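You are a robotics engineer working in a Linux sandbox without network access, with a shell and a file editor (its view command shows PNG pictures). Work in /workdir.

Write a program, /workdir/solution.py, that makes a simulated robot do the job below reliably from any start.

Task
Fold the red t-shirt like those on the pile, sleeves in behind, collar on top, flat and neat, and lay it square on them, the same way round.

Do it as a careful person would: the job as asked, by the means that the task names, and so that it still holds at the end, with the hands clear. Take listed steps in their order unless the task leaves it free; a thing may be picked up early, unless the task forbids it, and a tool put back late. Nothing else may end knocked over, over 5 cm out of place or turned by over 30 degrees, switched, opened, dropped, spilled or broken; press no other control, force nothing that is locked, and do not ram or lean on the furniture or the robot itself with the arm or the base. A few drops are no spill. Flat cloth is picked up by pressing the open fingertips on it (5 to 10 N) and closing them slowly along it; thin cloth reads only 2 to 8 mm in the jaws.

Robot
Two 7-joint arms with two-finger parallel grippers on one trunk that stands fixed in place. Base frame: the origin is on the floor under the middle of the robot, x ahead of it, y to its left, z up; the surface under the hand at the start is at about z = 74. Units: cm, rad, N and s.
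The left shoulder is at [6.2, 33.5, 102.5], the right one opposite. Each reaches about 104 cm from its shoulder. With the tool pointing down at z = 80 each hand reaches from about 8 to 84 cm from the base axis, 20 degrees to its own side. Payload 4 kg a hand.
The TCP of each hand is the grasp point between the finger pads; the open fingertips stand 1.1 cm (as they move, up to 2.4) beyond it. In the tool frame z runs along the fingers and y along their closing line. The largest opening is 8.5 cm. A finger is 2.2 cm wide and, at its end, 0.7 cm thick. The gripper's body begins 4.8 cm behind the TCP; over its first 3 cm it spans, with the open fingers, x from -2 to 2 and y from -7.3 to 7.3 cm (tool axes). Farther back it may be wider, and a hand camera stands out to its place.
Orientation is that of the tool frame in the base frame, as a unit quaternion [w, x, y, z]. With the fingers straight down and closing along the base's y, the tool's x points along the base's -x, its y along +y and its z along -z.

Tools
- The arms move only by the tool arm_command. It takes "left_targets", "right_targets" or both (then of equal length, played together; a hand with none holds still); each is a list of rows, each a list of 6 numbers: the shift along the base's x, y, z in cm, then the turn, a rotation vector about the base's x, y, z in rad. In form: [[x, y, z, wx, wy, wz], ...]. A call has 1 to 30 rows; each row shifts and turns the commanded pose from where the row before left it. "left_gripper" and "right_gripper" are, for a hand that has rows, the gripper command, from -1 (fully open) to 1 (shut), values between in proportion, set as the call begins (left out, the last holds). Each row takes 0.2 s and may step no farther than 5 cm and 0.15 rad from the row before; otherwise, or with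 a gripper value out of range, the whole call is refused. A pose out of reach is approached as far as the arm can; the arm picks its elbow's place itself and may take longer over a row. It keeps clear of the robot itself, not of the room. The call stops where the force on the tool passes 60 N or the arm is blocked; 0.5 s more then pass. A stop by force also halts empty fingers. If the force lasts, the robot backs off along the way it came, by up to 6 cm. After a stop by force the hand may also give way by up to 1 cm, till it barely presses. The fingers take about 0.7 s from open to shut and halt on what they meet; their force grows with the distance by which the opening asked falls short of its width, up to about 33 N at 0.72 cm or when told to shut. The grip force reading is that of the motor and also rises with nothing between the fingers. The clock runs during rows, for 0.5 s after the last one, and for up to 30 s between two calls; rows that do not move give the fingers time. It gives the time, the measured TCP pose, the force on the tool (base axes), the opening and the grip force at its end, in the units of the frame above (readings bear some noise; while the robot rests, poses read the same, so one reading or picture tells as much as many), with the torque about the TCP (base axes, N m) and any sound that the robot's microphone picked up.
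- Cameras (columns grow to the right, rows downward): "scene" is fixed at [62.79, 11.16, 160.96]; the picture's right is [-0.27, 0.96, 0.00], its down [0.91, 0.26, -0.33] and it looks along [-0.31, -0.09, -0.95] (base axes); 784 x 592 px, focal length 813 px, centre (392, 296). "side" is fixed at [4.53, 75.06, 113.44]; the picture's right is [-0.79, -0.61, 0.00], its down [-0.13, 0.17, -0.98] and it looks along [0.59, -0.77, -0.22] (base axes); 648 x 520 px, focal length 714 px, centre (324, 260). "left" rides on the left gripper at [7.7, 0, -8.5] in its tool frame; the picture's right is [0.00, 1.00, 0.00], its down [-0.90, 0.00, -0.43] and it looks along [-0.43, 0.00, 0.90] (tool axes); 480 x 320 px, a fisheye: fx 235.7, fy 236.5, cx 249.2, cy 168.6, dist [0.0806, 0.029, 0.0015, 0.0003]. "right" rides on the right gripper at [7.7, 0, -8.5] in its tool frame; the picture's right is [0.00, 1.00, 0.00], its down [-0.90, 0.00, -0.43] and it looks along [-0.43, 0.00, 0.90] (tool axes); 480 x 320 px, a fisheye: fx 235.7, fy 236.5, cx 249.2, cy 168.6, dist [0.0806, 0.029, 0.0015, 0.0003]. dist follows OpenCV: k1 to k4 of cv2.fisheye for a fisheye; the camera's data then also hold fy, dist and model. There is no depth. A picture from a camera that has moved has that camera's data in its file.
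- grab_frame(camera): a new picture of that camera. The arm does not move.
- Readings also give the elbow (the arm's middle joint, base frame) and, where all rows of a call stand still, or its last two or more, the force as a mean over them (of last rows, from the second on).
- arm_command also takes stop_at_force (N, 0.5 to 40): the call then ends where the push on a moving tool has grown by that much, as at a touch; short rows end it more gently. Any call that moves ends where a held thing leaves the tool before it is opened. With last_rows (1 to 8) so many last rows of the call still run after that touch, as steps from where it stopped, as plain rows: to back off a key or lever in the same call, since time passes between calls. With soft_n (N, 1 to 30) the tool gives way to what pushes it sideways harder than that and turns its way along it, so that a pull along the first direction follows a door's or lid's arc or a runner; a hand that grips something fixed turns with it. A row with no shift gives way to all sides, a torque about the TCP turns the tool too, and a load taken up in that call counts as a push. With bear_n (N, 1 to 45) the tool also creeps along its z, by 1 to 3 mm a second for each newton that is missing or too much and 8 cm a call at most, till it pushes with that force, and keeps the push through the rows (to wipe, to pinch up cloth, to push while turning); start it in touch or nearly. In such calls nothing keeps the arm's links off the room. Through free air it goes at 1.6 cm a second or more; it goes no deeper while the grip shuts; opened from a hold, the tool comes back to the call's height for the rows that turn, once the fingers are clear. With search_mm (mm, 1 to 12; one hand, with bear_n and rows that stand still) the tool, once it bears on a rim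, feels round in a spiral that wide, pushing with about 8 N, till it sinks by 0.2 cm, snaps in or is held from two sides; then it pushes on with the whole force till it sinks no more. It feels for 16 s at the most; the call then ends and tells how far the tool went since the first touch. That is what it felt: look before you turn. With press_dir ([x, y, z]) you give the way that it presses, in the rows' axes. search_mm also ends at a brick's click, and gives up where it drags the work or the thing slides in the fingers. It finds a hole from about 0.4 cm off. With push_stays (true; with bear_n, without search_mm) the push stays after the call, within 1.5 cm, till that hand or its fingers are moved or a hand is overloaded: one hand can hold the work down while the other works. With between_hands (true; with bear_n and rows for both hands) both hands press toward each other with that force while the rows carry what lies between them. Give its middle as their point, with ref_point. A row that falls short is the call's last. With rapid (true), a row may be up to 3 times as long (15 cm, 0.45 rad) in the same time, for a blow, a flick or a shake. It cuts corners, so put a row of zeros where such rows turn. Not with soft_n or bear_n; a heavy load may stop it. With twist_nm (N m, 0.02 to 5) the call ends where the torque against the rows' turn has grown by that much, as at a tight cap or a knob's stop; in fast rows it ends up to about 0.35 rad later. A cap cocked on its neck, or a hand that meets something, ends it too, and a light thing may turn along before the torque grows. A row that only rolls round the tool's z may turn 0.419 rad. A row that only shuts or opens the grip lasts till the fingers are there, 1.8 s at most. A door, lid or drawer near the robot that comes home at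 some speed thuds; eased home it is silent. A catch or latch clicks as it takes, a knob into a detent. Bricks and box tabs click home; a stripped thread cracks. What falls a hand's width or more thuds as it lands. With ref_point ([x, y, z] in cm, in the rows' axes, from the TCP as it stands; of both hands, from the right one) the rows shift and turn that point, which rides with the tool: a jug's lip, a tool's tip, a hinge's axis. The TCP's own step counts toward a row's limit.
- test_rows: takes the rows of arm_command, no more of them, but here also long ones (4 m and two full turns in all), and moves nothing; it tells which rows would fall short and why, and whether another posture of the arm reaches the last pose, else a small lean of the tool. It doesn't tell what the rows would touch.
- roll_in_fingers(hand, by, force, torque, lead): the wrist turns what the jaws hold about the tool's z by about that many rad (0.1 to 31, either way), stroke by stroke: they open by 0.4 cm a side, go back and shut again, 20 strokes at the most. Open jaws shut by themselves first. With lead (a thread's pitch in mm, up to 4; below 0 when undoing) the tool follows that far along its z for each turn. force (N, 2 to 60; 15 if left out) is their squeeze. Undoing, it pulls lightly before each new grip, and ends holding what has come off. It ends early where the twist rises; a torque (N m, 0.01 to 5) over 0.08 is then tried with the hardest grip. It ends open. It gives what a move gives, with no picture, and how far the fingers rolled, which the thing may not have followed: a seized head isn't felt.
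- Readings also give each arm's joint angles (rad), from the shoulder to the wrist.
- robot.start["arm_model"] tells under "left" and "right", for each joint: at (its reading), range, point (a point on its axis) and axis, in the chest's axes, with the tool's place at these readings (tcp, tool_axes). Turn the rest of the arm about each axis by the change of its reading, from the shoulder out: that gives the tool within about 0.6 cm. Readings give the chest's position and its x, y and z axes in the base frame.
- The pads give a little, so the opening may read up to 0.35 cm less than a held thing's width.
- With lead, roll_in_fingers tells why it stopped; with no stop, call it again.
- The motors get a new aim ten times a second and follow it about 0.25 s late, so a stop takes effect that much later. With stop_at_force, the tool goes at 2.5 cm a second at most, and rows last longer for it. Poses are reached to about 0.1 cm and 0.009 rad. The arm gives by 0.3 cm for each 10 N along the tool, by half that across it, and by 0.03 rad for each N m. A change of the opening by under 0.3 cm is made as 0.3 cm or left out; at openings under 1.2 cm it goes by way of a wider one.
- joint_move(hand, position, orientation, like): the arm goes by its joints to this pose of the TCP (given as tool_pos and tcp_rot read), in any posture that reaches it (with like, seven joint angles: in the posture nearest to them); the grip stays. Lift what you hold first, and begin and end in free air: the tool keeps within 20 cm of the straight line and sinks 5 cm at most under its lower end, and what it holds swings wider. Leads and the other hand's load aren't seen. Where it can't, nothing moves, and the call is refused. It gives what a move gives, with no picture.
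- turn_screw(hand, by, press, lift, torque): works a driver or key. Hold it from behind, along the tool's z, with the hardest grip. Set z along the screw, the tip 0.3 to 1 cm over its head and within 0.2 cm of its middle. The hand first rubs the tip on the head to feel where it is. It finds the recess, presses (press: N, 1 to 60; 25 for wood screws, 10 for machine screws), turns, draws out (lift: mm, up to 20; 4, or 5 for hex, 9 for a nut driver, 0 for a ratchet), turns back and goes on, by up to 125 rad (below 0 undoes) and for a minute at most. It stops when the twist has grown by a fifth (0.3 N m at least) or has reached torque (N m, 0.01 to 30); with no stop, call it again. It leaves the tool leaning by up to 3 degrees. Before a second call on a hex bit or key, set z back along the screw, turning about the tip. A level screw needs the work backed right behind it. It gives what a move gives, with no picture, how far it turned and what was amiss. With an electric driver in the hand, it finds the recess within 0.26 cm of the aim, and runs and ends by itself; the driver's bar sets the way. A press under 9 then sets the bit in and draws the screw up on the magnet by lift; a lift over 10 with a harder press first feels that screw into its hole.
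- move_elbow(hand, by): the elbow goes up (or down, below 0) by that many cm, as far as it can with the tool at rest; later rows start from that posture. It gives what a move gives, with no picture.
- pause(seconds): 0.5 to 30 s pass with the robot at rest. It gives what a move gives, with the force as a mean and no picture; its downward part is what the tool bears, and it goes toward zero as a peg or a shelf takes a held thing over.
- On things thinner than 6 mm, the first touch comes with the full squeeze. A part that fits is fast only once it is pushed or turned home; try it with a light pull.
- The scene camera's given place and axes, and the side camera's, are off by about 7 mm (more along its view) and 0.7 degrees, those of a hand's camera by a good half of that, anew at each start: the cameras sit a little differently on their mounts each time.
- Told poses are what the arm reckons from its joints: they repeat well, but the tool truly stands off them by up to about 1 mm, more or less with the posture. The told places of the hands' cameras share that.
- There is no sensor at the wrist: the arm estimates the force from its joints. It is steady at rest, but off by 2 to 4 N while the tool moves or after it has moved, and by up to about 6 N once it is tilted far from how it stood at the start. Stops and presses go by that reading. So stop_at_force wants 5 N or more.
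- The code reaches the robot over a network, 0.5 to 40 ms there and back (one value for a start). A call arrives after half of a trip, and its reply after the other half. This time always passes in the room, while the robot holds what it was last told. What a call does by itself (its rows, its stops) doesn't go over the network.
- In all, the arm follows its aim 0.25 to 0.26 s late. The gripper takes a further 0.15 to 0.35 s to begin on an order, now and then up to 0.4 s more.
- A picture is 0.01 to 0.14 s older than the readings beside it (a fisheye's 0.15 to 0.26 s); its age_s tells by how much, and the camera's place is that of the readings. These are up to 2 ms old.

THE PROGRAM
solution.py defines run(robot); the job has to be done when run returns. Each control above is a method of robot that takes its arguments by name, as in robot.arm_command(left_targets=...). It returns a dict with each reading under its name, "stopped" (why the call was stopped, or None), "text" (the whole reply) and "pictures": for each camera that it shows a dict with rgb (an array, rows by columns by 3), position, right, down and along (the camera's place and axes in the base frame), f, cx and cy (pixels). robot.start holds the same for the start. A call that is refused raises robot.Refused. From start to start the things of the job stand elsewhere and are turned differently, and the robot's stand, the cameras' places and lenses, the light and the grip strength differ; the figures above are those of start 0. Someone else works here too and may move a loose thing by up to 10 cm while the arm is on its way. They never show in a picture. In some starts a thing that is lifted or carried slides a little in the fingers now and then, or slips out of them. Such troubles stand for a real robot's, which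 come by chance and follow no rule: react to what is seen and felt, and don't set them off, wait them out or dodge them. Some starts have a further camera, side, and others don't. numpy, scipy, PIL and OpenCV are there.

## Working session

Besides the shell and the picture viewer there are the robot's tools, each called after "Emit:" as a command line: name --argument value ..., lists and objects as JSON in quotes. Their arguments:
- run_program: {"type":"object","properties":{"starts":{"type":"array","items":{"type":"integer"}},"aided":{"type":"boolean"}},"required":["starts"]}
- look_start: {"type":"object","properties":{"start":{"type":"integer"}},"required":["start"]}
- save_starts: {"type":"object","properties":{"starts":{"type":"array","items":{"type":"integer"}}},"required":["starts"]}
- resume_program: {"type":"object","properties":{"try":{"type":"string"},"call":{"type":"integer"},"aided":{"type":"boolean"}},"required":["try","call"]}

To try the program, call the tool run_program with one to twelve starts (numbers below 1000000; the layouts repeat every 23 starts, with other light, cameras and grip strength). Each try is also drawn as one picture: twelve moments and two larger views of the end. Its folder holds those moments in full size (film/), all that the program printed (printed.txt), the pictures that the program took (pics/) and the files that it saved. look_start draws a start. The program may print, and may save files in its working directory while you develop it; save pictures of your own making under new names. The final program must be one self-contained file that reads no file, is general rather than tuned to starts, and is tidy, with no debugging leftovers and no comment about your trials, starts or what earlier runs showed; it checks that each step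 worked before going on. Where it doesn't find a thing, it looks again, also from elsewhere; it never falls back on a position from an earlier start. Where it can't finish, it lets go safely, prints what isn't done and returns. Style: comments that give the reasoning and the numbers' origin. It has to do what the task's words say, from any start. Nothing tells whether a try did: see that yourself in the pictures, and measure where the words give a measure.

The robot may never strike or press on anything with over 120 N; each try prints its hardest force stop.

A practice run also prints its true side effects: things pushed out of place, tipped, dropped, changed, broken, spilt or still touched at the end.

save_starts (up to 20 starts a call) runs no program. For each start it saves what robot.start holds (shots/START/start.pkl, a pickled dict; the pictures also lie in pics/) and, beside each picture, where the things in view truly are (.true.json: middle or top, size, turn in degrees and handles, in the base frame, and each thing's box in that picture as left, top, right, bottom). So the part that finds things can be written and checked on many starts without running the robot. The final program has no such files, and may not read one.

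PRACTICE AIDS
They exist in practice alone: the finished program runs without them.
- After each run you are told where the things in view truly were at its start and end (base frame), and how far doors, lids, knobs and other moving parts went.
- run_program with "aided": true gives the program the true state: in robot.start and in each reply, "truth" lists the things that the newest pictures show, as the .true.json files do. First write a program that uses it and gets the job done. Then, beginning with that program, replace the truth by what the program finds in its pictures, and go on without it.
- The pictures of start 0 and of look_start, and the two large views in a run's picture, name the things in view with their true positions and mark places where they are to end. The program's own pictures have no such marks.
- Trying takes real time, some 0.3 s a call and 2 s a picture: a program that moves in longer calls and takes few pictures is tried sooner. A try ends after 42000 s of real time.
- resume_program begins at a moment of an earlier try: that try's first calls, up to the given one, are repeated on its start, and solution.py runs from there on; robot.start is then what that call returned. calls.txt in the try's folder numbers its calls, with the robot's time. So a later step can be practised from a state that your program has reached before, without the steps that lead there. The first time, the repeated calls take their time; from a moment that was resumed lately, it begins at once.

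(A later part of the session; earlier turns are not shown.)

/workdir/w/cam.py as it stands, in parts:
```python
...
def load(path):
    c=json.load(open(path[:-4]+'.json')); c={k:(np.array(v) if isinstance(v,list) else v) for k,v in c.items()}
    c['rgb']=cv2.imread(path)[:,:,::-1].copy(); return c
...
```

View /workdir/w/s.png

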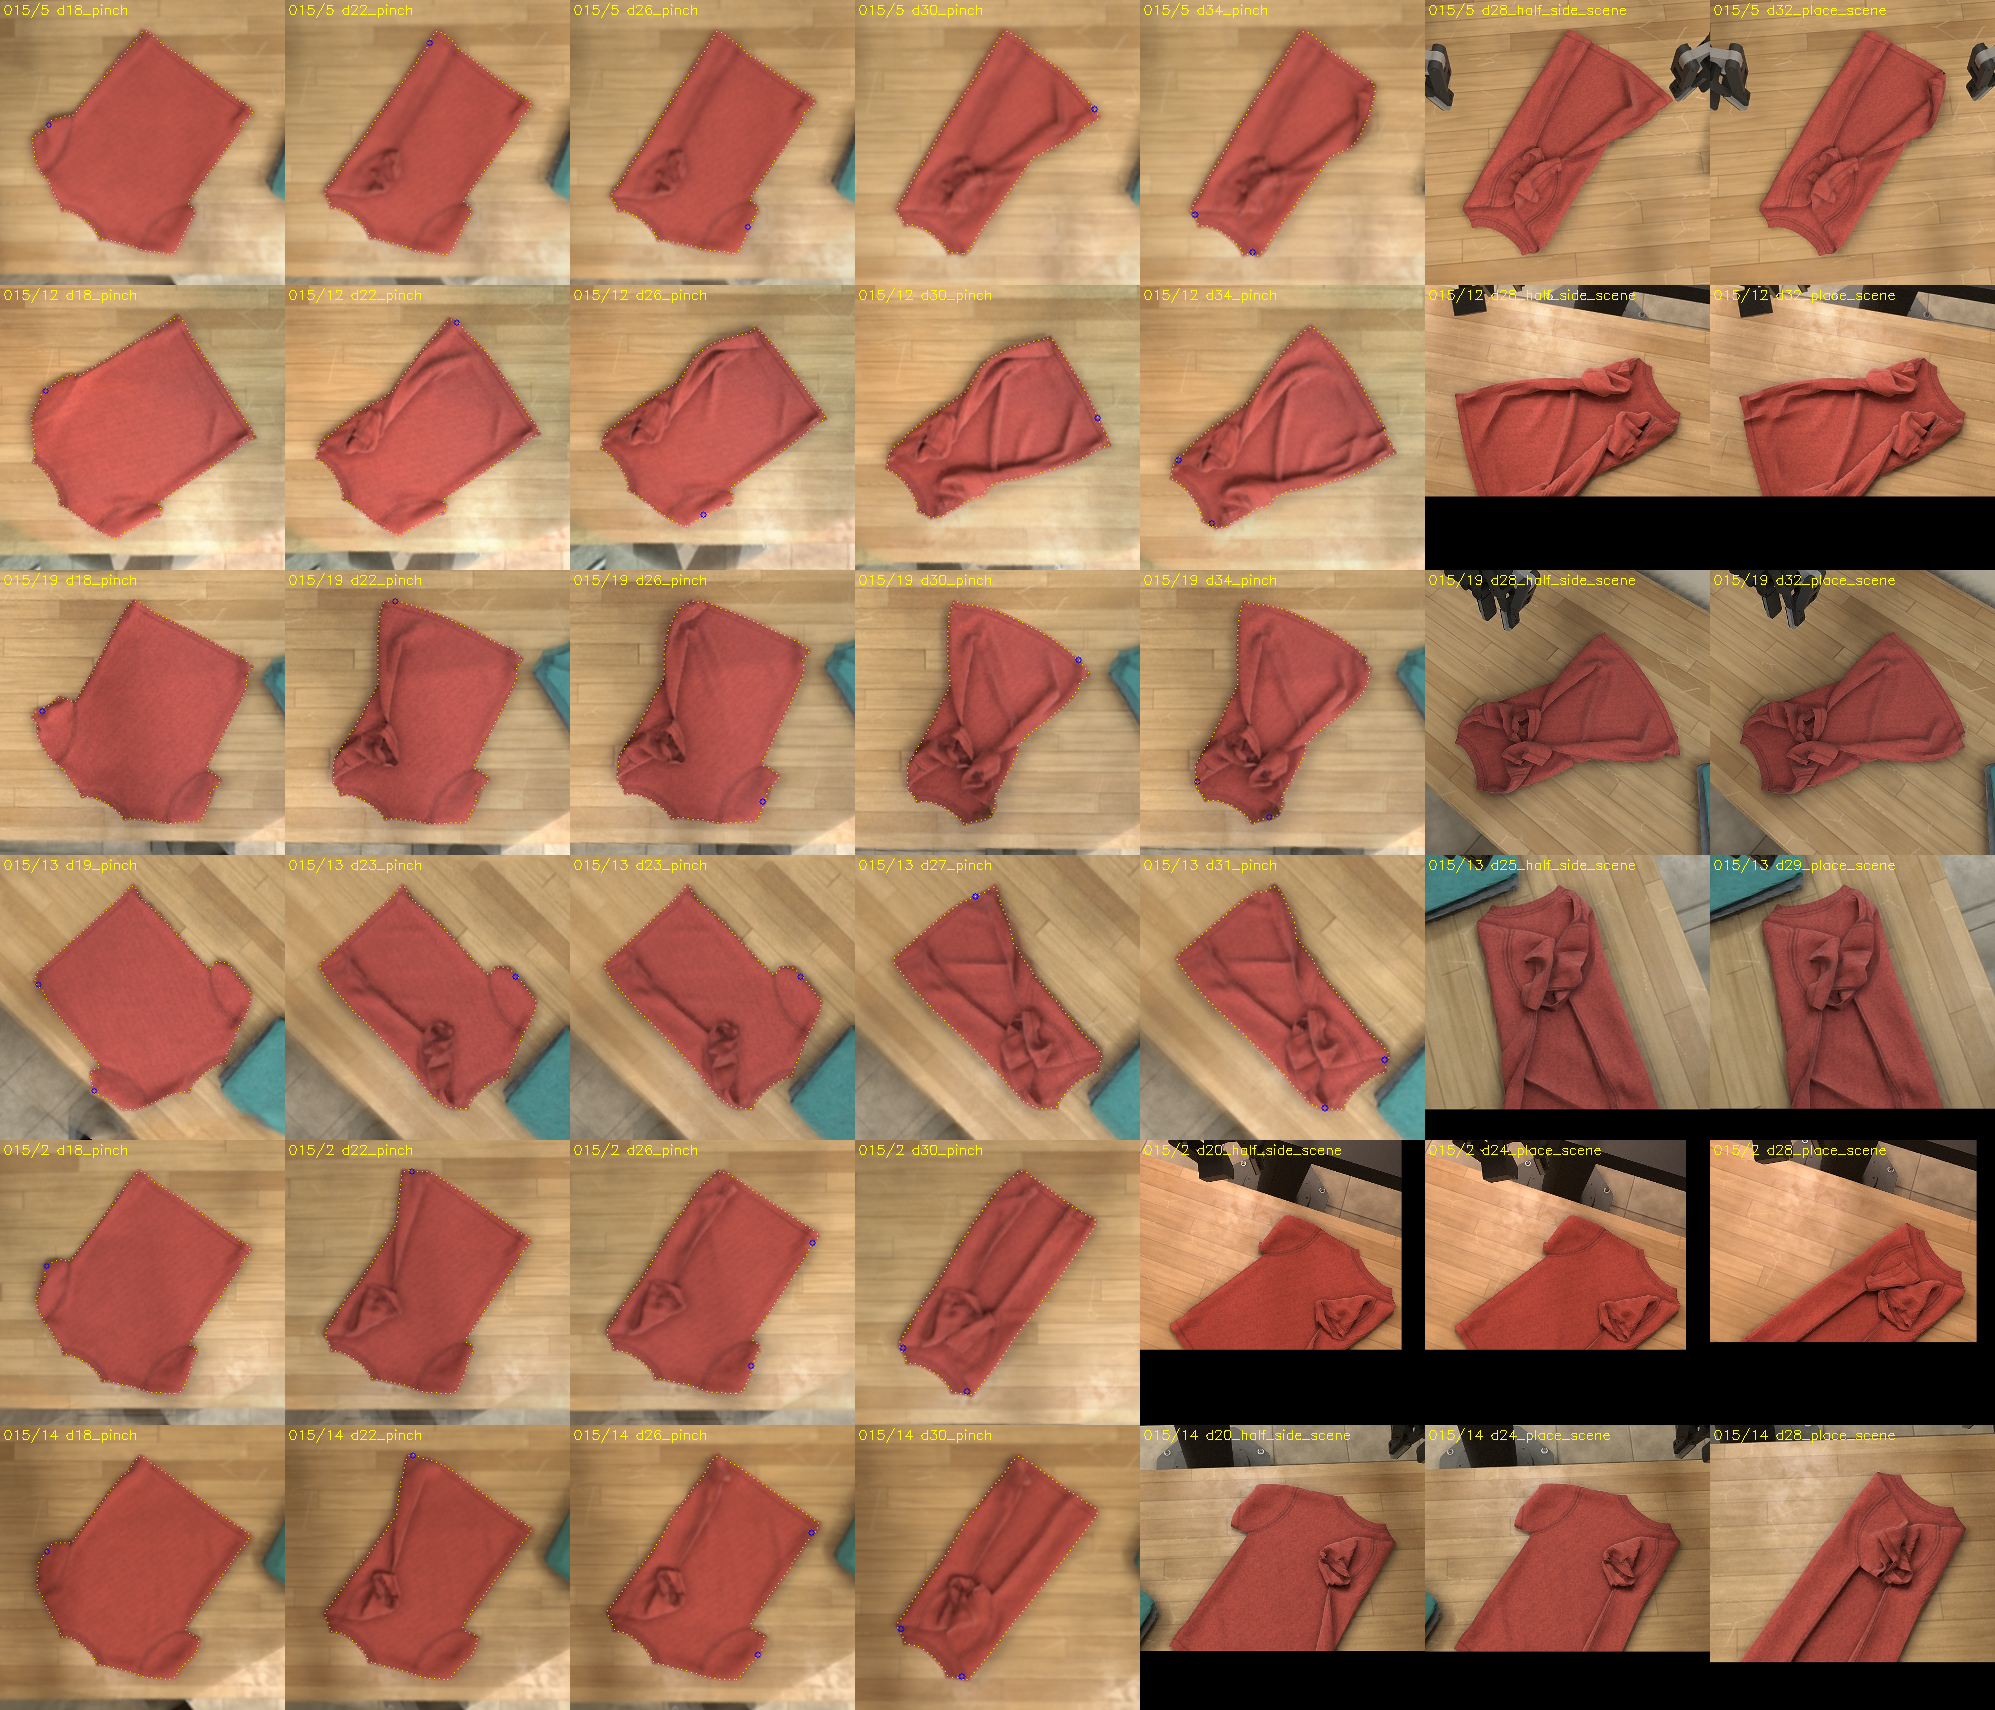

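```bash
cd /workdir; cat w/mock2.py; ls w/scenes | head; for k in 0 1; do echo == $k; grep -B8 -A1 "MISHAP" runs/015_start$k/log.txt | cut -c1-420; done
```

```text
"""stand-in robot with a drawn scene, for catching coding, reach and clearance errors"""
import pickle,json,sys,os,numpy as np,cv2,runpy
from scipy.spatial.transform import Rotation as Rot
SH={'left':np.array([6.2,33.4,102.5]),'right':np.array([6.2,-33.4,102.5])}
U=lambda a:np.array([np.cos(a),np.sin(a)])
def pl(p,pts): pts=np.array(pts,float); return p[:2]+pts[:,:1]*U(p[2])+pts[:,1:]*U(p[2]+np.pi/2)
def sym(h): return h+[(a,-b) for a,b in h[::-1]]
FLAT=sym([(-21.5,0),(-21.5,15.3),(3.3,15.3),(2.6,19.8),(11,24.2),(17.3,13),(20.3,6.4),(21.5,5.3),(19.9,0)])
PILE=sym([(-11,0),(-11,8.9),(8.8,8.9),(9.8,6.2),(11,5.1),(9.4,0)])
cc,rr=np.meshgrid(np.arange(480.),np.arange(320.)); a=(cc-249.2)/235.7; b=(rr-168.6)/236.5; td=np.hypot(a,b)+1e-9
T=np.linspace(0,1.4,500); th=np.interp(td,T*(1+.0806*T**2+.029*T**4+.0015*T**6+.0003*T**8),T)
RAY=np.dstack([np.sin(th)*a/td,np.sin(th)*b/td,np.cos(th)])
def segd(a,b,c,d):
    t=np.linspace(0,1,12)[:,None]; return np.linalg.norm((a+(b-a)*t)[:,None]-(c+(d-c)*t)[None],axis=-1).min()
class Robot:
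    class Refused(Exception): pass
    def __init__(s,n):
        s.start=pickle.load(open(f'/workdir/shots/{n}/start.pkl','rb')); s.r=dict(s.start); s.r['text']='time'; s.g={'left':8.5,'right':8.5}
        f=f'/workdir/w/scenes/{n}.pkl'
        if os.path.exists(f): d=pickle.load(open(f,'rb')); s.hull,s.pile,s.red=d['hull'],d['pile'],d['heap']
        else: s.hull=np.array([(27,-73),(97,-73),(97,63),(27,63)]); s.pile=np.array([47.5,-30.7,-.03]); s.red=pl(np.array([51,-1,0.]),[(10,-10),(3,12),(-11,3),(-6,-8)])
        s.stage=0; s.worst={}; s.shut={}; s.awake=0; s.last=-9; s.start['truth']=s.truth(); s.start['pictures']={}; s.pose=None; s.high=np.zeros(2)
    def truth(s): return [dict(name='red t-shirt',own_corners=[[0,0,0]]*4,neck=[0,0,0],lies_open=0,top_z=0),dict(name='folded teal t-shirt',centre=s.pile[:2].tolist(),yaw=np.degrees(s.pile[2])-90)]
    def joint_move(s,hand,position,orientation,like):
        s.r=dict(s.r); s.r[hand+'_tool_pos']=position; s.r[hand+'_tcp_rot']=orientation; s.r[hand+'_joint angles']=like; return s.r
    def note(s,k,v):
        if v>s.worst.get(k,(-1e9,))[0]: s.worst[k]=(round(float(v),2),s.stage,s.r['time'])
    def limbs(s,h,p,M):
        z=M.as_matrix()[:,2]; w=p-30.95*z; d=w-SH[h]; L=np.linalg.norm(d); s.note('stretch',L); s.note('-near',-L)
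        a=np.arccos(np.clip((L*L+31.45**2-42.1**2)/(2*L*31.45),-1,1)); u=d/L; v=np.array([0,0,1.])-u*u[2]; v/=np.linalg.norm(v)
        fore=u*np.cos(a)-v*np.sin(a); s.note('j6',np.arccos(fore@z))
        ax=np.cross(fore,z); x0=np.cross(z,ax); x=M.as_matrix()[:,0]
        if s.r['time']>8 and np.linalg.norm(ax)>.3: s.note('j7',abs(np.arctan2(np.cross(x0,x)@z,x0@x)))
        for q in ((7.7+2,0,-8.5),(0,6.5,-5.5),(0,-6.5,-5.5)):
            q=p+M.apply(q); s.note('-low',74-q[2])
        c=p+M.apply((8,0,-9)); hull=np.float32(s.hull)
        for q in (c,p):
            if q[0]>60 or q[1]>45: s.note('outside',-cv2.pointPolygonTest(hull,(float(q[0]),float(q[1])),True))
        return [(p-4*z,w),(w,w-31.45*fore),(p-9*z,c-M.apply((3,0,0)))]
    def arm_command(s,**a):
        r=dict(s.r); r['stopped']=None; P={}; hs=[h for h in SH if h+'_targets' in a]; n=len(a[hs[0]+'_targets']); json.dumps(a)
        for h in SH: q=r[h+'_tcp_rot']; P[h]=[np.array(r[h+'_tool_pos'],float),Rot.from_quat(q[1:]+q[:1])]
        opened=[]
        for h in hs:
            assert len(a[h+'_targets'])==n<=30
            if h+'_gripper' in a:
                assert -1<=a[h+'_gripper']<=1; w=(1-a[h+'_gripper'])*4.25
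                if w==0 and P[h][0][2]<82: s.shut[h]=P[h][0][:2]+2.4*P[h][1].apply((0,0,1))[:2]
                elif w>0 and h in s.shut: opened.append(h)
                r[h+'_gripper_width']=w if w>0 else .3
        if len(opened)==2: s.released({h:P[h][0][:2]+2.4*P[h][1].apply((0,0,1))[:2] for h in SH})
        if len(opened)==1 and s.stage==0: s.red=pl(np.r_[P['right'][0][:2],s.dirn],[(2,0),(-30,7),(-42,2),(-30,-7)])
        if len(opened)==1 and s.stage in (4,5):
            q=s.shut[opened[0]]-s.pose[:2]
            if q@U(s.pose[2])>5: s.released({h:P[h][0][:2] for h in SH})
        elif len(opened)==1 and s.stage>=7: s.stage=8; s.red=pl(s.pile,PILE)
        for h in opened: del s.shut[h]
        for i in range(n):
            for h in hs:
                w=a[h+'_targets'][i]; k=3 if a.get('rapid') else 1; assert np.linalg.norm(w[:3])<=5*k and np.linalg.norm(w[3:])<=.15*k
                P[h]=[P[h][0]+w[:3],Rot.from_rotvec(w[3:])*P[h][1]]
                if 'stop_at_force' in a:
                    top=78.2 if np.linalg.norm(P[h][0][:2]-s.pile[:2])<9 else 74
                    if P[h][0][2]<top+2.4: P[h][0][2]=top+2.4; r['stopped']='touch'
                elif n==1 and abs(w[2]+.4)<1e-3: P[h][0][2]+=.4
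            if len(s.shut)==2 and P['left'][0][2]>100: s.high=(P['left'][0][:2]+P['right'][0][:2])/2
            A,B=(s.limbs(h,*P[h]) for h in SH); s.note('-gap',-min(segd(*x,*y) for x in A for y in B))
            if r['stopped']: break
        for h in SH:
            q=P[h][1].as_quat().tolist(); r[h+'_tool_pos']=P[h][0].tolist(); r[h+'_tcp_rot']=q[3:]+q[:3]; r[h+'_elbow']=s.limbs(h,*P[h])[1][1].tolist()
        if len(s.shut)==1 and s.stage==0:
            h=next(iter(s.shut)); p=P[h][0][:2]; d=p-np.array(s.r[h+'_tool_pos'][:2])
            s.dirn=np.arctan2(d[1],d[0])
            if 84<P[h][0][2]<88 and 4<np.linalg.norm(d)<12: s.red=pl(np.r_[p,np.arctan2(d[1],d[0])],[(0,0),(-30,7),(-42,2),(-30,-7)])
        for h in SH: r[h+'_force']=[0,0,33*max(0,(78.2 if np.linalg.norm(P[h][0][:2]-s.pile[:2])<9 else 74)+2.4-P[h][0][2])]
        dt=.5+.2*n; r['time']=round(r['time']+dt,1)
        if s.shut: s.last=r['time']; s.awake+=dt
        s.r=r; return r
    def released(s,P):
        m=(P['left']+P['right'])/2; d=P['left']-P['right']; t=np.arctan2(d[1],d[0])-np.pi/2; s.stage+=1; s.awake+=2.5
        way=np.sign((m-s.high)@U(t))
        k=1
        if s.stage==1: s.k=k; s.red=pl(np.r_[m,t],np.array([(4,22),(0,17),(1,-20),(-1,-23),(-22,-8),(-22,-12),(-32,-8),(-25,9)])*(1,k))
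        if s.stage==2: s.red=pl(np.r_[m,t],np.array(sym([(2,0),(2,22),(-4,16),(-27,15),(-27,0)]))*(way,1))
        if s.stage==3: s.under=way<0; s.pose=np.r_[m-19.8*way*U(t),t]; s.local=np.array(FLAT)*(-way,1); s.red=pl(s.pose,s.local)
        if s.stage in (5,6):
            v0=(np.mean(list(s.shut.values()),0)-s.pose[:2])@U(s.pose[2]+np.pi/2)
            s.local[:,1]=np.minimum(s.local[:,1],9) if v0>0 else np.maximum(s.local[:,1],-9); s.red=pl(s.pose,s.local)
        if s.stage==7: s.red=pl(np.r_[m-11*U(s.pose[2]),s.pose[2]],PILE)
        if s.stage==8: s.red=pl(s.pile,PILE)
    def grab_frame(s,camera):
        h=camera; q=s.r[h+'_tcp_rot']; M=Rot.from_quat(q[1:]+q[:1]); pos=s.r[h+'_tool_pos']+M.apply((7.7,0,-8.5))
        ax=M.apply([(0,1,0),(-.903,0,-.43),(-.43,0,.903)]); ray=RAY@ax; im=np.full((320,480,3),(150,145,130),np.uint8)
        for poly,z,col in ((s.hull,74,(200,160,110)),(pl(s.pile,PILE),77.2,(60,140,130)),(s.red,79 if s.stage>=8 else 74.4,(170,65,60))):
            m=np.zeros((2400,2400),np.uint8); cv2.fillPoly(m,[np.int32(np.array(poly)*10+1200)],1)
            t=(z-pos[2])/np.minimum(ray[...,2],-1e-3); xy=np.int32(np.clip((pos[:2]+ray[...,:2]*t[...,None])*10+1200,0,2399)); im[m[xy[...,1],xy[...,0]]>0]=col
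        im=np.uint8(np.clip(im+np.random.randn(320,480,3)*3,0,255))
        return {'truth':s.truth(),'pictures':{h:dict(rgb=im,position=pos.tolist(),right=ax[0].tolist(),down=ax[1].tolist(),along=ax[2].tolist(),f=235.7,fy=236.5,cx=249.2,cy=168.6,dist=[.0806,.029,.0015,.0003],model='fisheye')}}
if __name__=='__main__':
    for n in sys.argv[1:]:
        d=f'/tmp/mock/{n}'; os.system(f'rm -rf {d}; mkdir -p {d}'); os.chdir(d)
        r=Robot(int(n)); runpy.run_path('/workdir/solution.py')['run'](r); print(n,'st',r.stage,'aw',round(r.awake),*[f'{k}={v[0]}@{v[1]}' for k,v in r.worst.items()],*[l[6:].strip().replace(' ','') for l in open('log.txt') if l.startswith('place')],flush=True)
0.pkl
1.pkl
10.pkl
11.pkl
12.pkl
13.pkl
14.pkl
15.pkl
16.pkl
17.pkl
== 0
  t=66.2 dt=2.9 rows=1 real=256  L [59.96,-1.68,76.87] F[-3.6,-1.9,9.8] w=0.44 g=33.0 J[0.5,1.1,-0.1,1.0,0.1,1.1,0.4]
   got (0.44, 33.0)
  t=71.2 dt=5.0 rows=22 real=306  L [53.58,32.51,86.38] F[-1.3,-1.6,0.8] w=0.39 g=32.8 J[0.1,0.6,0.1,1.7,-0.1,0.9,0.2]
  t=74.2 dt=3.0 rows=8 real=144  L [54.19,39.5,86.39] F[-1.7,-3.3,0.8] w=0.39 g=33.0 J[-0.1,0.6,0.1,1.6,-0.1,0.9,0.3] R [42.59,-2.95,100.33] F[1.7,-0.5,1.8] w=3.2 g=0.0 J[3.0,-0.6,1.9,1.6,0.6,1.2,-0.5]
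pinch right [43.45, 1.88] 2.69 TRUTH c[[56.3, 17.6, 74.2], [42.5, 0.0, 74.7], [43.5, 8.8, 74.6], [53.2, 40.8, 82.4]] n[58.2, 28.8, 74.8] open 0.34 top 85.6
  t=76.3 dt=2.1 rows=4 real=89  R [42.91,-1.26,94.4] F[0.6,-0.7,0.8] w=3.2 g=0.0 J[3.1,-0.9,1.6,1.7,1.0,1.4,-0.7]
      ! right hand out of reach, approached as far as the arm can: row 2 (row 2: joint 1 at its end (1 is at the shoulder); short by 2.1 cm and 0.052 rad)
      !! time: 76.3 | left_tool_pos: [54.19, 39.5, 86.39] | left_tcp_rot: [0.002, 0.999, -0.051, 0.0] | left_force: [-1.9, -3.0, 0.9] | left_moment: [0.39, -0.34, 0.02] | left_gripper_width: 0.39 | left_gripper_force: 32.7 | left_joint angles: [-0.063, 0.609, 0.119, 1.639, -0.091, 0.901, 0.319] | left_elbow: [30.09, 35.09, 136.92] | right_tool_pos: [42.91, -1.26, 94.4] | right_tcp_rot: [-0.016, 0.909, 0.413, 0.043] |
MISHAP out of reach
  t=78.5 dt=2.2 rows=4 real=61  L [54.23,39.45,98.38] F[-1.2,-0.5,1.0] w=3.72 g=0.1 J[-0.1,0.5,0.1,1.4,-0.1,1.2,0.3] R [42.86,-1.43,106.34] F[0.0,1.4,0.1] w=3.69 g=0.0 J[3.1,-0.8,1.6,1.4,0.8,1.6,-0.5]
== 1
  t=132.3 dt=2.4 rows=4 real=6  L [50.12,35.82,114.34] F[-2.3,0.3,0.1] w=3.68 g=0.1 J[-0.7,0.5,-0.9,1.1,0.1,1.7,-0.0] R [42.27,-0.24,114.04] F[0.8,2.6,-0.1] w=3.68 g=0.0 J[2.6,-0.2,1.9,1.6,-0.1,1.0,-0.2]
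shirt area 709.96 TRUTH c[[65.7, 20.0, 76.7], [43.9, 3.6, 74.5], [72.7, 13.5, 74.5], [43.5, 48.3, 75.1]] n[58.9, 33.3, 74.8] open 0.49 top 79.4
hem None doubt 1.7
place [60.0, 26.0, 0.0] cost 0.73
pinch left [44.2, 46.68] 0.46 right [70.86, 13.95] 4.19 TRUTH c[[65.7, 20.0, 76.7], [43.9, 3.6, 74.5], [72.7, 13.5, 74.5], [43.5, 48.3, 75.1]] n[58.9, 33.3, 74.8] open 0.49 top 79.4
  t=135.3 dt=3.0 rows=9 real=8  L [47.45,40.59,100.98] F[-2.5,1.0,0.0] w=3.17 g=0.1 J[-0.9,0.5,-0.9,1.6,0.3,1.3,0.5] R [52.89,5.07,102.96] F[0.8,0.1,-1.6] w=3.2 g=0.0 J[3.1,-0.9,1.6,1.5,1.1,1.2,-1.3]
      ! right hand out of reach, approached as far as the arm can: row 4 (row 4: joint 1 at its end (1 is at the shoulder); short by 2.8 cm and 0.052 rad)
      !! time: 135.3 | left_tool_pos: [47.45, 40.59, 100.98] | left_tcp_rot: [0.063, 0.963, -0.263, 0.01] | left_force: [-2.5, 1.0, 0.0] | left_moment: [0.06, -0.53, 0.18] | left_gripper_width: 3.17 | left_gripper_force: 0.1 | left_joint angles: [-0.88, 0.492, -0.939, 1.555, 0.274, 1.304, 0.457] | left_elbow: [17.79, 48.5, 139.8] | right_tool_pos: [52.89, 5.07, 102.96] | right_tcp_rot: [-0.126, 0.972, 0.081, 0.179] |
MISHAP out of reach
  t=136.8 dt=1.5 rows=3 real=4  L [47.46,40.59,103.98] F[-2.7,0.8,-0.6] w=3.68 g=0.2 J[-0.9,0.5,-1.0,1.5,0.3,1.4,0.5] R [53.07,5.04,105.08] F[-1.2,1.7,-1.0] w=3.68 g=0.1 J[3.1,-0.8,1.7,1.4,1.1,1.2,-1.2]
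--

During handling of the above exception, another exception occurred:

Traceback (most recent call last):
  File "solution.py", line 1315, in run
    spy=_Spy(robot); main(spy)
                     ~~~~^^^^^
  File "solution.py", line 1334, in main
    LOG('MISHAP',m); print('mishap',m); job.let_go()
                                        ~~~~~~~~~~^^
```

```bash
cd /workdir; for k in 0 1; do echo == $k; grep -E "^  t=|^##|joint_move" runs/015_start$k/log.txt | sed -E 's/F\[[^]]*\]//g; s/ w=[0-9.]+ g=[0-9.]+//g; s/ dt=.*real=[0-9]+//' | head -42 | cut -c1-170; done; python3 - <<'E'
import pickle,numpy as np,cv2
im=np.full((4*330,6*330,3),255,np.uint8)
for k in range(23):
    try: d=pickle.load(open(f'/workdir/w/scenes/{k}.pkl','rb'))
    except Exception as e: print(k,'none'); continue
    ox,oy=(k%6)*330,(k//6)*330
    px=lambda p:(int(ox+165-p[1]*1.6),int(oy+280-p[0]*1.6))
    cv2.polylines(im,[np.int32([px(p) for p in d['hull']])],True,(0,100,160),2)
    cv2.fillPoly(im,[np.int32([px(p) for p in d['heap']])],(0,0,220))
    p=d['pile']; U=lambda a:np.array([np.cos(a),np.sin(a)])
    cv2.fillPoly(im,[np.int32([px(p[:2]+a*U(p[2])+b*U(p[2]+np.pi/2)) for a,b in((-11,-9),(9,-9),(13,0),(9,9),(-11,9))])],(140,140,0))
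    for s in (1,-1):
        cv2.circle(im,px((6.2,33.4*s)),4,(0,0,0),-1); cv2.ellipse(im,px((6.2,33.4*s)),(int(71*1.6),)*2,0,200,340,(180,180,180),1)
    cv2.putText(im,str(k),(ox+5,oy+25),0,.8,(0,0,0),2)
cv2.imwrite('/workdir/w/s.png',im)
E
```

```text
== 0
## survey t 0.0 real 0
  t=5.2  L [38.6,19.96,114.34]  J[0.3,0.3,0.0,1.3,-0.1,1.8,-0.3] R [38.63,-20.03,114.26]  J[0.7,0.3,0.5,1.3,-0.2,1.9,-0.2]
  t=7.1  L [36.82,19.98,114.15]  J[0.5,-0.3,-0.1,1.9,0.3,1.1,-0.7] R [36.88,-20.05,114.11]  J[1.0,-0.3,0.2,1.9,0.4,1.2,-0.8]
  t=8.7  L [35.93,20.06,113.21]  J[0.1,-0.5,-0.6,2.4,0.8,0.6,-1.3] R [35.93,-20.06,113.11]  J[0.6,-0.4,-0.4,2.4,1.0,0.8,-1.6]
  t=12.8  L [56.0,38.0,80.32]  J[0.0,0.7,0.2,1.6,-0.2,0.8,0.1] R [36.26,-33.5,108.35]  J[1.1,-0.1,1.0,1.8,0.1,1.4,-0.0]
  t=15.3 stopped in row 2 (left hand): the force on the tool changed by as much as was asked; the commanded pose now lies on the row's line, as far along as the tool got 
  t=16.0  L [56.01,37.91,76.42]  J[0.0,0.8,0.2,1.7,-0.2,0.7,0.2]
  t=18.3  L [56.06,37.98,94.28]  J[0.0,0.5,0.2,1.5,-0.1,1.1,0.1]
  t=21.1  L [36.22,33.44,108.37]  J[0.1,-0.0,0.1,1.8,-0.0,1.4,0.0] R [59.12,-20.25,88.39]  J[0.6,0.8,0.8,1.4,-0.6,1.2,0.4]
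  t=25.4 stopped in row 2 (right hand): the force on the tool changed by as much as was asked; the commanded pose now lies on the row's line, as far along as the tool got
  t=26.1  R [59.14,-20.23,80.09]  J[0.6,0.9,0.7,1.5,-0.7,1.0,0.5]
  t=28.1  R [59.19,-20.26,94.36]  J[0.7,0.7,0.8,1.3,-0.5,1.3,0.4]
  t=31.3  L [49.79,20.61,108.3]  J[0.2,0.2,0.2,1.5,-0.3,1.3,-1.4] R [49.8,-20.61,108.23]  J[1.0,0.4,1.3,1.5,-0.7,1.5,-1.0]
  t=34.8  L [50.47,20.39,108.34]  J[0.1,0.5,-0.1,1.1,-0.2,1.7,-0.2] R [50.5,-20.35,108.26]  J[0.6,0.6,0.9,1.2,-0.6,1.8,0.2]
  t=36.6  L [48.93,20.37,108.09]  J[0.2,0.0,-0.1,1.8,-0.1,0.8,-0.2] R [48.94,-20.34,108.09]  J[1.3,-0.0,1.0,1.9,-0.0,0.8,-0.2]
  t=39.4  L [49.8,20.2,108.4]  J[0.1,0.3,-0.2,1.4,-0.0,1.3,1.1] R [49.75,-20.31,108.39]  J[0.8,0.3,0.8,1.5,-0.3,1.4,1.4]
  t=44.7  L [36.23,33.3,108.39]  J[-0.0,-0.0,-0.0,1.8,-0.0,1.4,0.0] R [59.88,-30.39,105.33]  J[0.3,0.6,0.7,1.1,-0.5,1.6,1.9]
  t=45.8  L [36.22,33.34,108.38]  J[-0.0,-0.0,-0.0,1.8,-0.0,1.4,0.0] R [59.26,-22.36,105.37]  J[0.5,0.6,0.7,1.1,-0.5,1.6,1.8]
  t=50.3  L [36.23,33.33,108.39]  J[-0.0,-0.0,-0.0,1.8,-0.0,1.4,0.0] R [54.81,-10.79,105.31]  J[1.1,0.8,1.4,1.1,-0.8,1.7,-1.1]
  t=51.5  L [36.24,33.31,108.4]  J[-0.0,-0.0,-0.0,1.8,-0.0,1.4,0.0] R [58.12,-18.16,105.33]  J[0.9,0.8,1.4,1.1,-0.8,1.7,-0.9]
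  t=55.1  L [44.01,21.42,114.09]  J[0.0,-0.1,-0.0,1.8,-0.4,1.1,0.3] R [45.31,-7.7,114.04]  J[1.9,-0.1,1.4,1.7,-0.1,0.9,-0.1]
  t=57.1  L [45.04,21.16,114.26]  J[0.1,0.2,-0.0,1.3,-0.3,1.6,0.1] R [46.22,-7.34,114.27]  J[2.8,-0.5,2.0,1.2,0.2,1.6,-0.4]
## draw_out t 57.1 real 226
  t=59.7  R [36.02,-33.52,108.43]  J[1.9,0.1,2.1,1.8,-0.1,1.4,0.2]
  t=62.0  L [59.84,-1.47,87.11]  J[0.5,0.9,-0.1,0.9,0.1,1.3,0.4]
  t=63.3  L [59.97,-1.51,76.75]  J[0.5,1.1,-0.1,1.0,0.1,1.1,0.4]
  t=66.2  L [59.96,-1.68,76.87]  J[0.5,1.1,-0.1,1.0,0.1,1.1,0.4]
  t=71.2  L [53.58,32.51,86.38]  J[0.1,0.6,0.1,1.7,-0.1,0.9,0.2]
  t=74.2  L [54.19,39.5,86.39]  J[-0.1,0.6,0.1,1.6,-0.1,0.9,0.3] R [42.59,-2.95,100.33]  J[3.0,-0.6,1.9,1.6,0.6,1.2,-0.5]
  t=76.3  R [42.91,-1.26,94.4]  J[3.1,-0.9,1.6,1.7,1.0,1.4,-0.7]
  t=78.5  L [54.23,39.45,98.38]  J[-0.1,0.5,0.1,1.4,-0.1,1.2,0.3] R [42.86,-1.43,106.34]  J[3.1,-0.8,1.6,1.4,0.8,1.6,-0.5]
== 1
joint_move 7.0 None [46.23, 33.4, 108.86] [-0.136, 0.223, -0.157, 1.468, 0.033, 1.454, -0.019]
## survey t 7.0 real 18
  t=12.2  L [38.46,19.96,114.43]  J[0.1,0.3,-0.3,1.3,-0.0,1.8,-0.4] R [38.62,-20.01,114.37]  J[0.8,0.3,0.7,1.3,-0.2,1.9,-0.1]
  t=14.1  L [36.76,19.99,114.21]  J[0.2,-0.3,-0.3,1.9,0.2,1.1,-0.6] R [36.88,-20.06,114.16]  J[1.1,-0.3,0.3,1.9,0.5,1.2,-0.9]
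  t=15.7  L [35.82,19.99,113.3]  J[-0.1,-0.6,-0.7,2.3,0.5,0.5,-1.0] R [35.91,-20.02,113.22]  J[0.8,-0.4,-0.3,2.4,1.1,0.9,-1.7]
  t=19.1  L [49.96,13.94,80.46]  J[-0.1,0.9,-0.8,1.7,0.7,0.9,-0.6] R [36.21,-33.39,108.49]  J[1.3,-0.1,1.2,1.8,0.1,1.4,-0.1]
  t=21.7 stopped in row 2 (left hand): the force on the tool changed by as much as was asked; the commanded pose now lies on the row's line, as far along as the tool got 
  t=22.4  L [49.87,14.01,76.38]  J[-0.0,0.9,-0.7,1.7,0.8,0.8,-0.7]
  t=23.9  L [49.91,13.97,94.45]  J[-0.1,0.7,-0.9,1.5,0.6,1.2,-0.5]
  t=26.7  L [36.21,33.32,108.41]  J[-1.1,0.0,-1.0,1.7,0.0,1.4,0.0] R [68.01,-8.67,88.47]  J[0.6,1.1,0.8,0.8,-0.7,1.5,0.3]
  t=31.0 stopped in row 2 (right hand): the force on the tool changed by as much as was asked; the commanded pose now lies on the row's line, as far along as the tool got
  t=31.8  R [68.09,-8.65,80.1]  J[0.6,1.1,0.8,0.9,-0.7,1.3,0.4]
  t=33.9  R [68.02,-8.66,94.25]  J[0.6,1.0,0.8,0.8,-0.7,1.5,0.3]
  t=38.0  L [49.7,20.57,108.33]  J[-0.5,0.3,-0.8,1.5,0.0,1.2,-1.7] R [49.67,-20.64,108.27]  J[1.0,0.4,1.4,1.5,-0.7,1.5,-1.0]
  t=40.7  L [50.4,20.35,108.32]  J[-0.4,0.7,-1.1,1.1,0.3,1.7,-0.6] R [50.4,-20.4,108.29]  J[0.6,0.6,0.9,1.2,-0.6,1.8,0.2]
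  t=42.6  L [48.91,20.31,108.13]  J[-1.0,0.2,-1.4,1.8,0.3,0.8,-0.5] R [48.82,-20.44,108.08]  J[1.3,-0.0,1.1,1.9,-0.0,0.8,-0.3]
  t=45.4  L [49.74,20.22,108.34]  J[-0.6,0.6,-1.5,1.4,0.7,1.5,0.6] R [49.64,-20.29,108.29]  J[0.9,0.3,0.9,1.5,-0.3,1.3,1.4]
  t=51.3  L [36.21,33.34,108.36]  J[-1.4,0.2,-1.6,1.7,0.2,1.4,-0.2] R [63.05,-20.3,105.31]  J[0.5,0.6,0.7,1.2,-0.5,1.3,1.9]
  t=52.4  L [36.22,33.34,108.37]  J[-1.4,0.2,-1.6,1.7,0.2,1.4,-0.2] R [61.01,-13.53,105.35]  J[0.7,0.5,0.7,1.3,-0.5,1.3,1.8]
  t=57.0  L [36.22,33.33,108.37]  J[-1.4,0.2,-1.6,1.7,0.2,1.4,-0.2] R [56.43,-3.51,105.31]  J[1.2,0.8,1.4,1.2,-0.8,1.4,-1.0]
  t=58.1  L [36.23,33.31,108.37]  J[-1.4,0.2,-1.6,1.7,0.2,1.4,-0.2] R [59.59,-9.84,105.27]  J[1.1,0.8,1.4,1.3,-0.8,1.4,-0.9]
  t=61.6  L [54.77,40.18,114.1]  J[-1.3,0.5,-1.4,1.5,0.3,1.1,-0.1] R [41.61,-0.79,113.46]  J[2.7,0.3,2.4,2.1,-1.1,0.6,0.7]
  t=63.1  L [55.81,40.09,114.32]  J[-0.6,0.6,-0.9,0.9,0.3,1.8,-0.0] R [42.15,-0.72,113.87]  J[2.5,0.1,2.1,1.8,-0.6,0.9,0.3]
## draw_out t 63.1 real 258
  t=65.8  R [36.15,-33.28,108.38]  J[2.2,0.1,2.4,1.8,-0.1,1.4,0.2]
  t=67.9  L [75.07,24.66,87.18]  J[-0.1,1.1,-0.7,0.7,0.7,1.4,0.4]
  t=69.2  L [75.39,24.63,76.71]  J[-0.0,1.3,-0.7,0.6,0.7,1.4,0.4]
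  t=74.7  L [75.39,24.46,76.86]  J[-0.0,1.3,-0.7,0.6,0.7,1.4,0.4]
  t=80.8  L [54.07,45.88,86.4]  J[-0.6,0.7,-0.6,1.6,0.5,1.0,-0.1]
  t=85.4  L [53.97,52.9,86.33]  J[-0.8,0.8,-0.6,1.5,0.5,1.0,0.0] R [46.91,9.73,100.36]  J[1.3,0.7,1.0,1.2,-0.7,1.4,0.4]
  t=87.0  R [48.81,13.7,84.24]  J[1.1,1.0,0.8,1.0,-0.7,1.3,1.0]
  t=88.3  R [48.83,13.72,76.59]  J[1.1,1.1,0.7,1.1,-0.7,1.2,1.0]
  t=93.8  R [48.91,13.73,76.67]  J[1.1,1.1,0.7,1.1,-0.7,1.2,1.0]
## lay_by_corners t 93.8 real 1572
  t=98.8  L [75.8,52.25,78.06]  J[-0.4,1.2,-0.5,0.7,0.6,1.2,-0.1] R [75.2,10.89,78.22]  J[0.8,1.3,0.7,0.7,-0.8,0.9,1.3]
  t=101.3  L [75.59,52.36,89.95]  J[-0.4,1.1,-0.6,0.7,0.5,1.3,-0.1] R [75.07,10.97,90.09]  J[0.8,1.1,0.7,0.8,-0.8,1.0,1.3]
  t=105.5  L [49.03,40.65,114.02]  J[-1.4,0.2,-1.1,1.6,-0.2,1.1,0.4] R [39.62,1.4,113.55]  J[1.5,-0.2,0.7,2.0,0.1,0.4,-0.4]
  t=107.7  L [50.0,40.66,114.36]  J[-0.8,0.5,-0.9,1.1,0.2,1.7,0.0] R [40.18,1.54,113.86]  J[1.6,0.0,1.1,1.7,-0.5,0.9,0.1]
  t=111.6  L [78.4,48.28,84.34]  J[-0.2,1.1,-0.3,0.7,0.5,1.2,-1.2] R [67.55,5.58,84.36]  J[0.8,1.1,0.8,0.8,-0.8,1.3,0.9]
  t=113.0  L [78.64,48.37,76.72]  J[-0.2,1.3,-0.3,0.5,0.5,1.2,-1.2] R [67.85,5.61,76.61]  J[0.7,1.3,0.7,0.6,-0.8,1.3,0.9]
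  t=118.5  L [78.68,48.36,76.78]  J[-0.2,1.3,-0.3,0.5,0.5,1.2,-1.2] R [67.81,5.68,76.72]  J[0.7,1.3,0.7,0.6,-0.8,1.3,0.9]
## lay_by_corners t 118.5 real 2199
```

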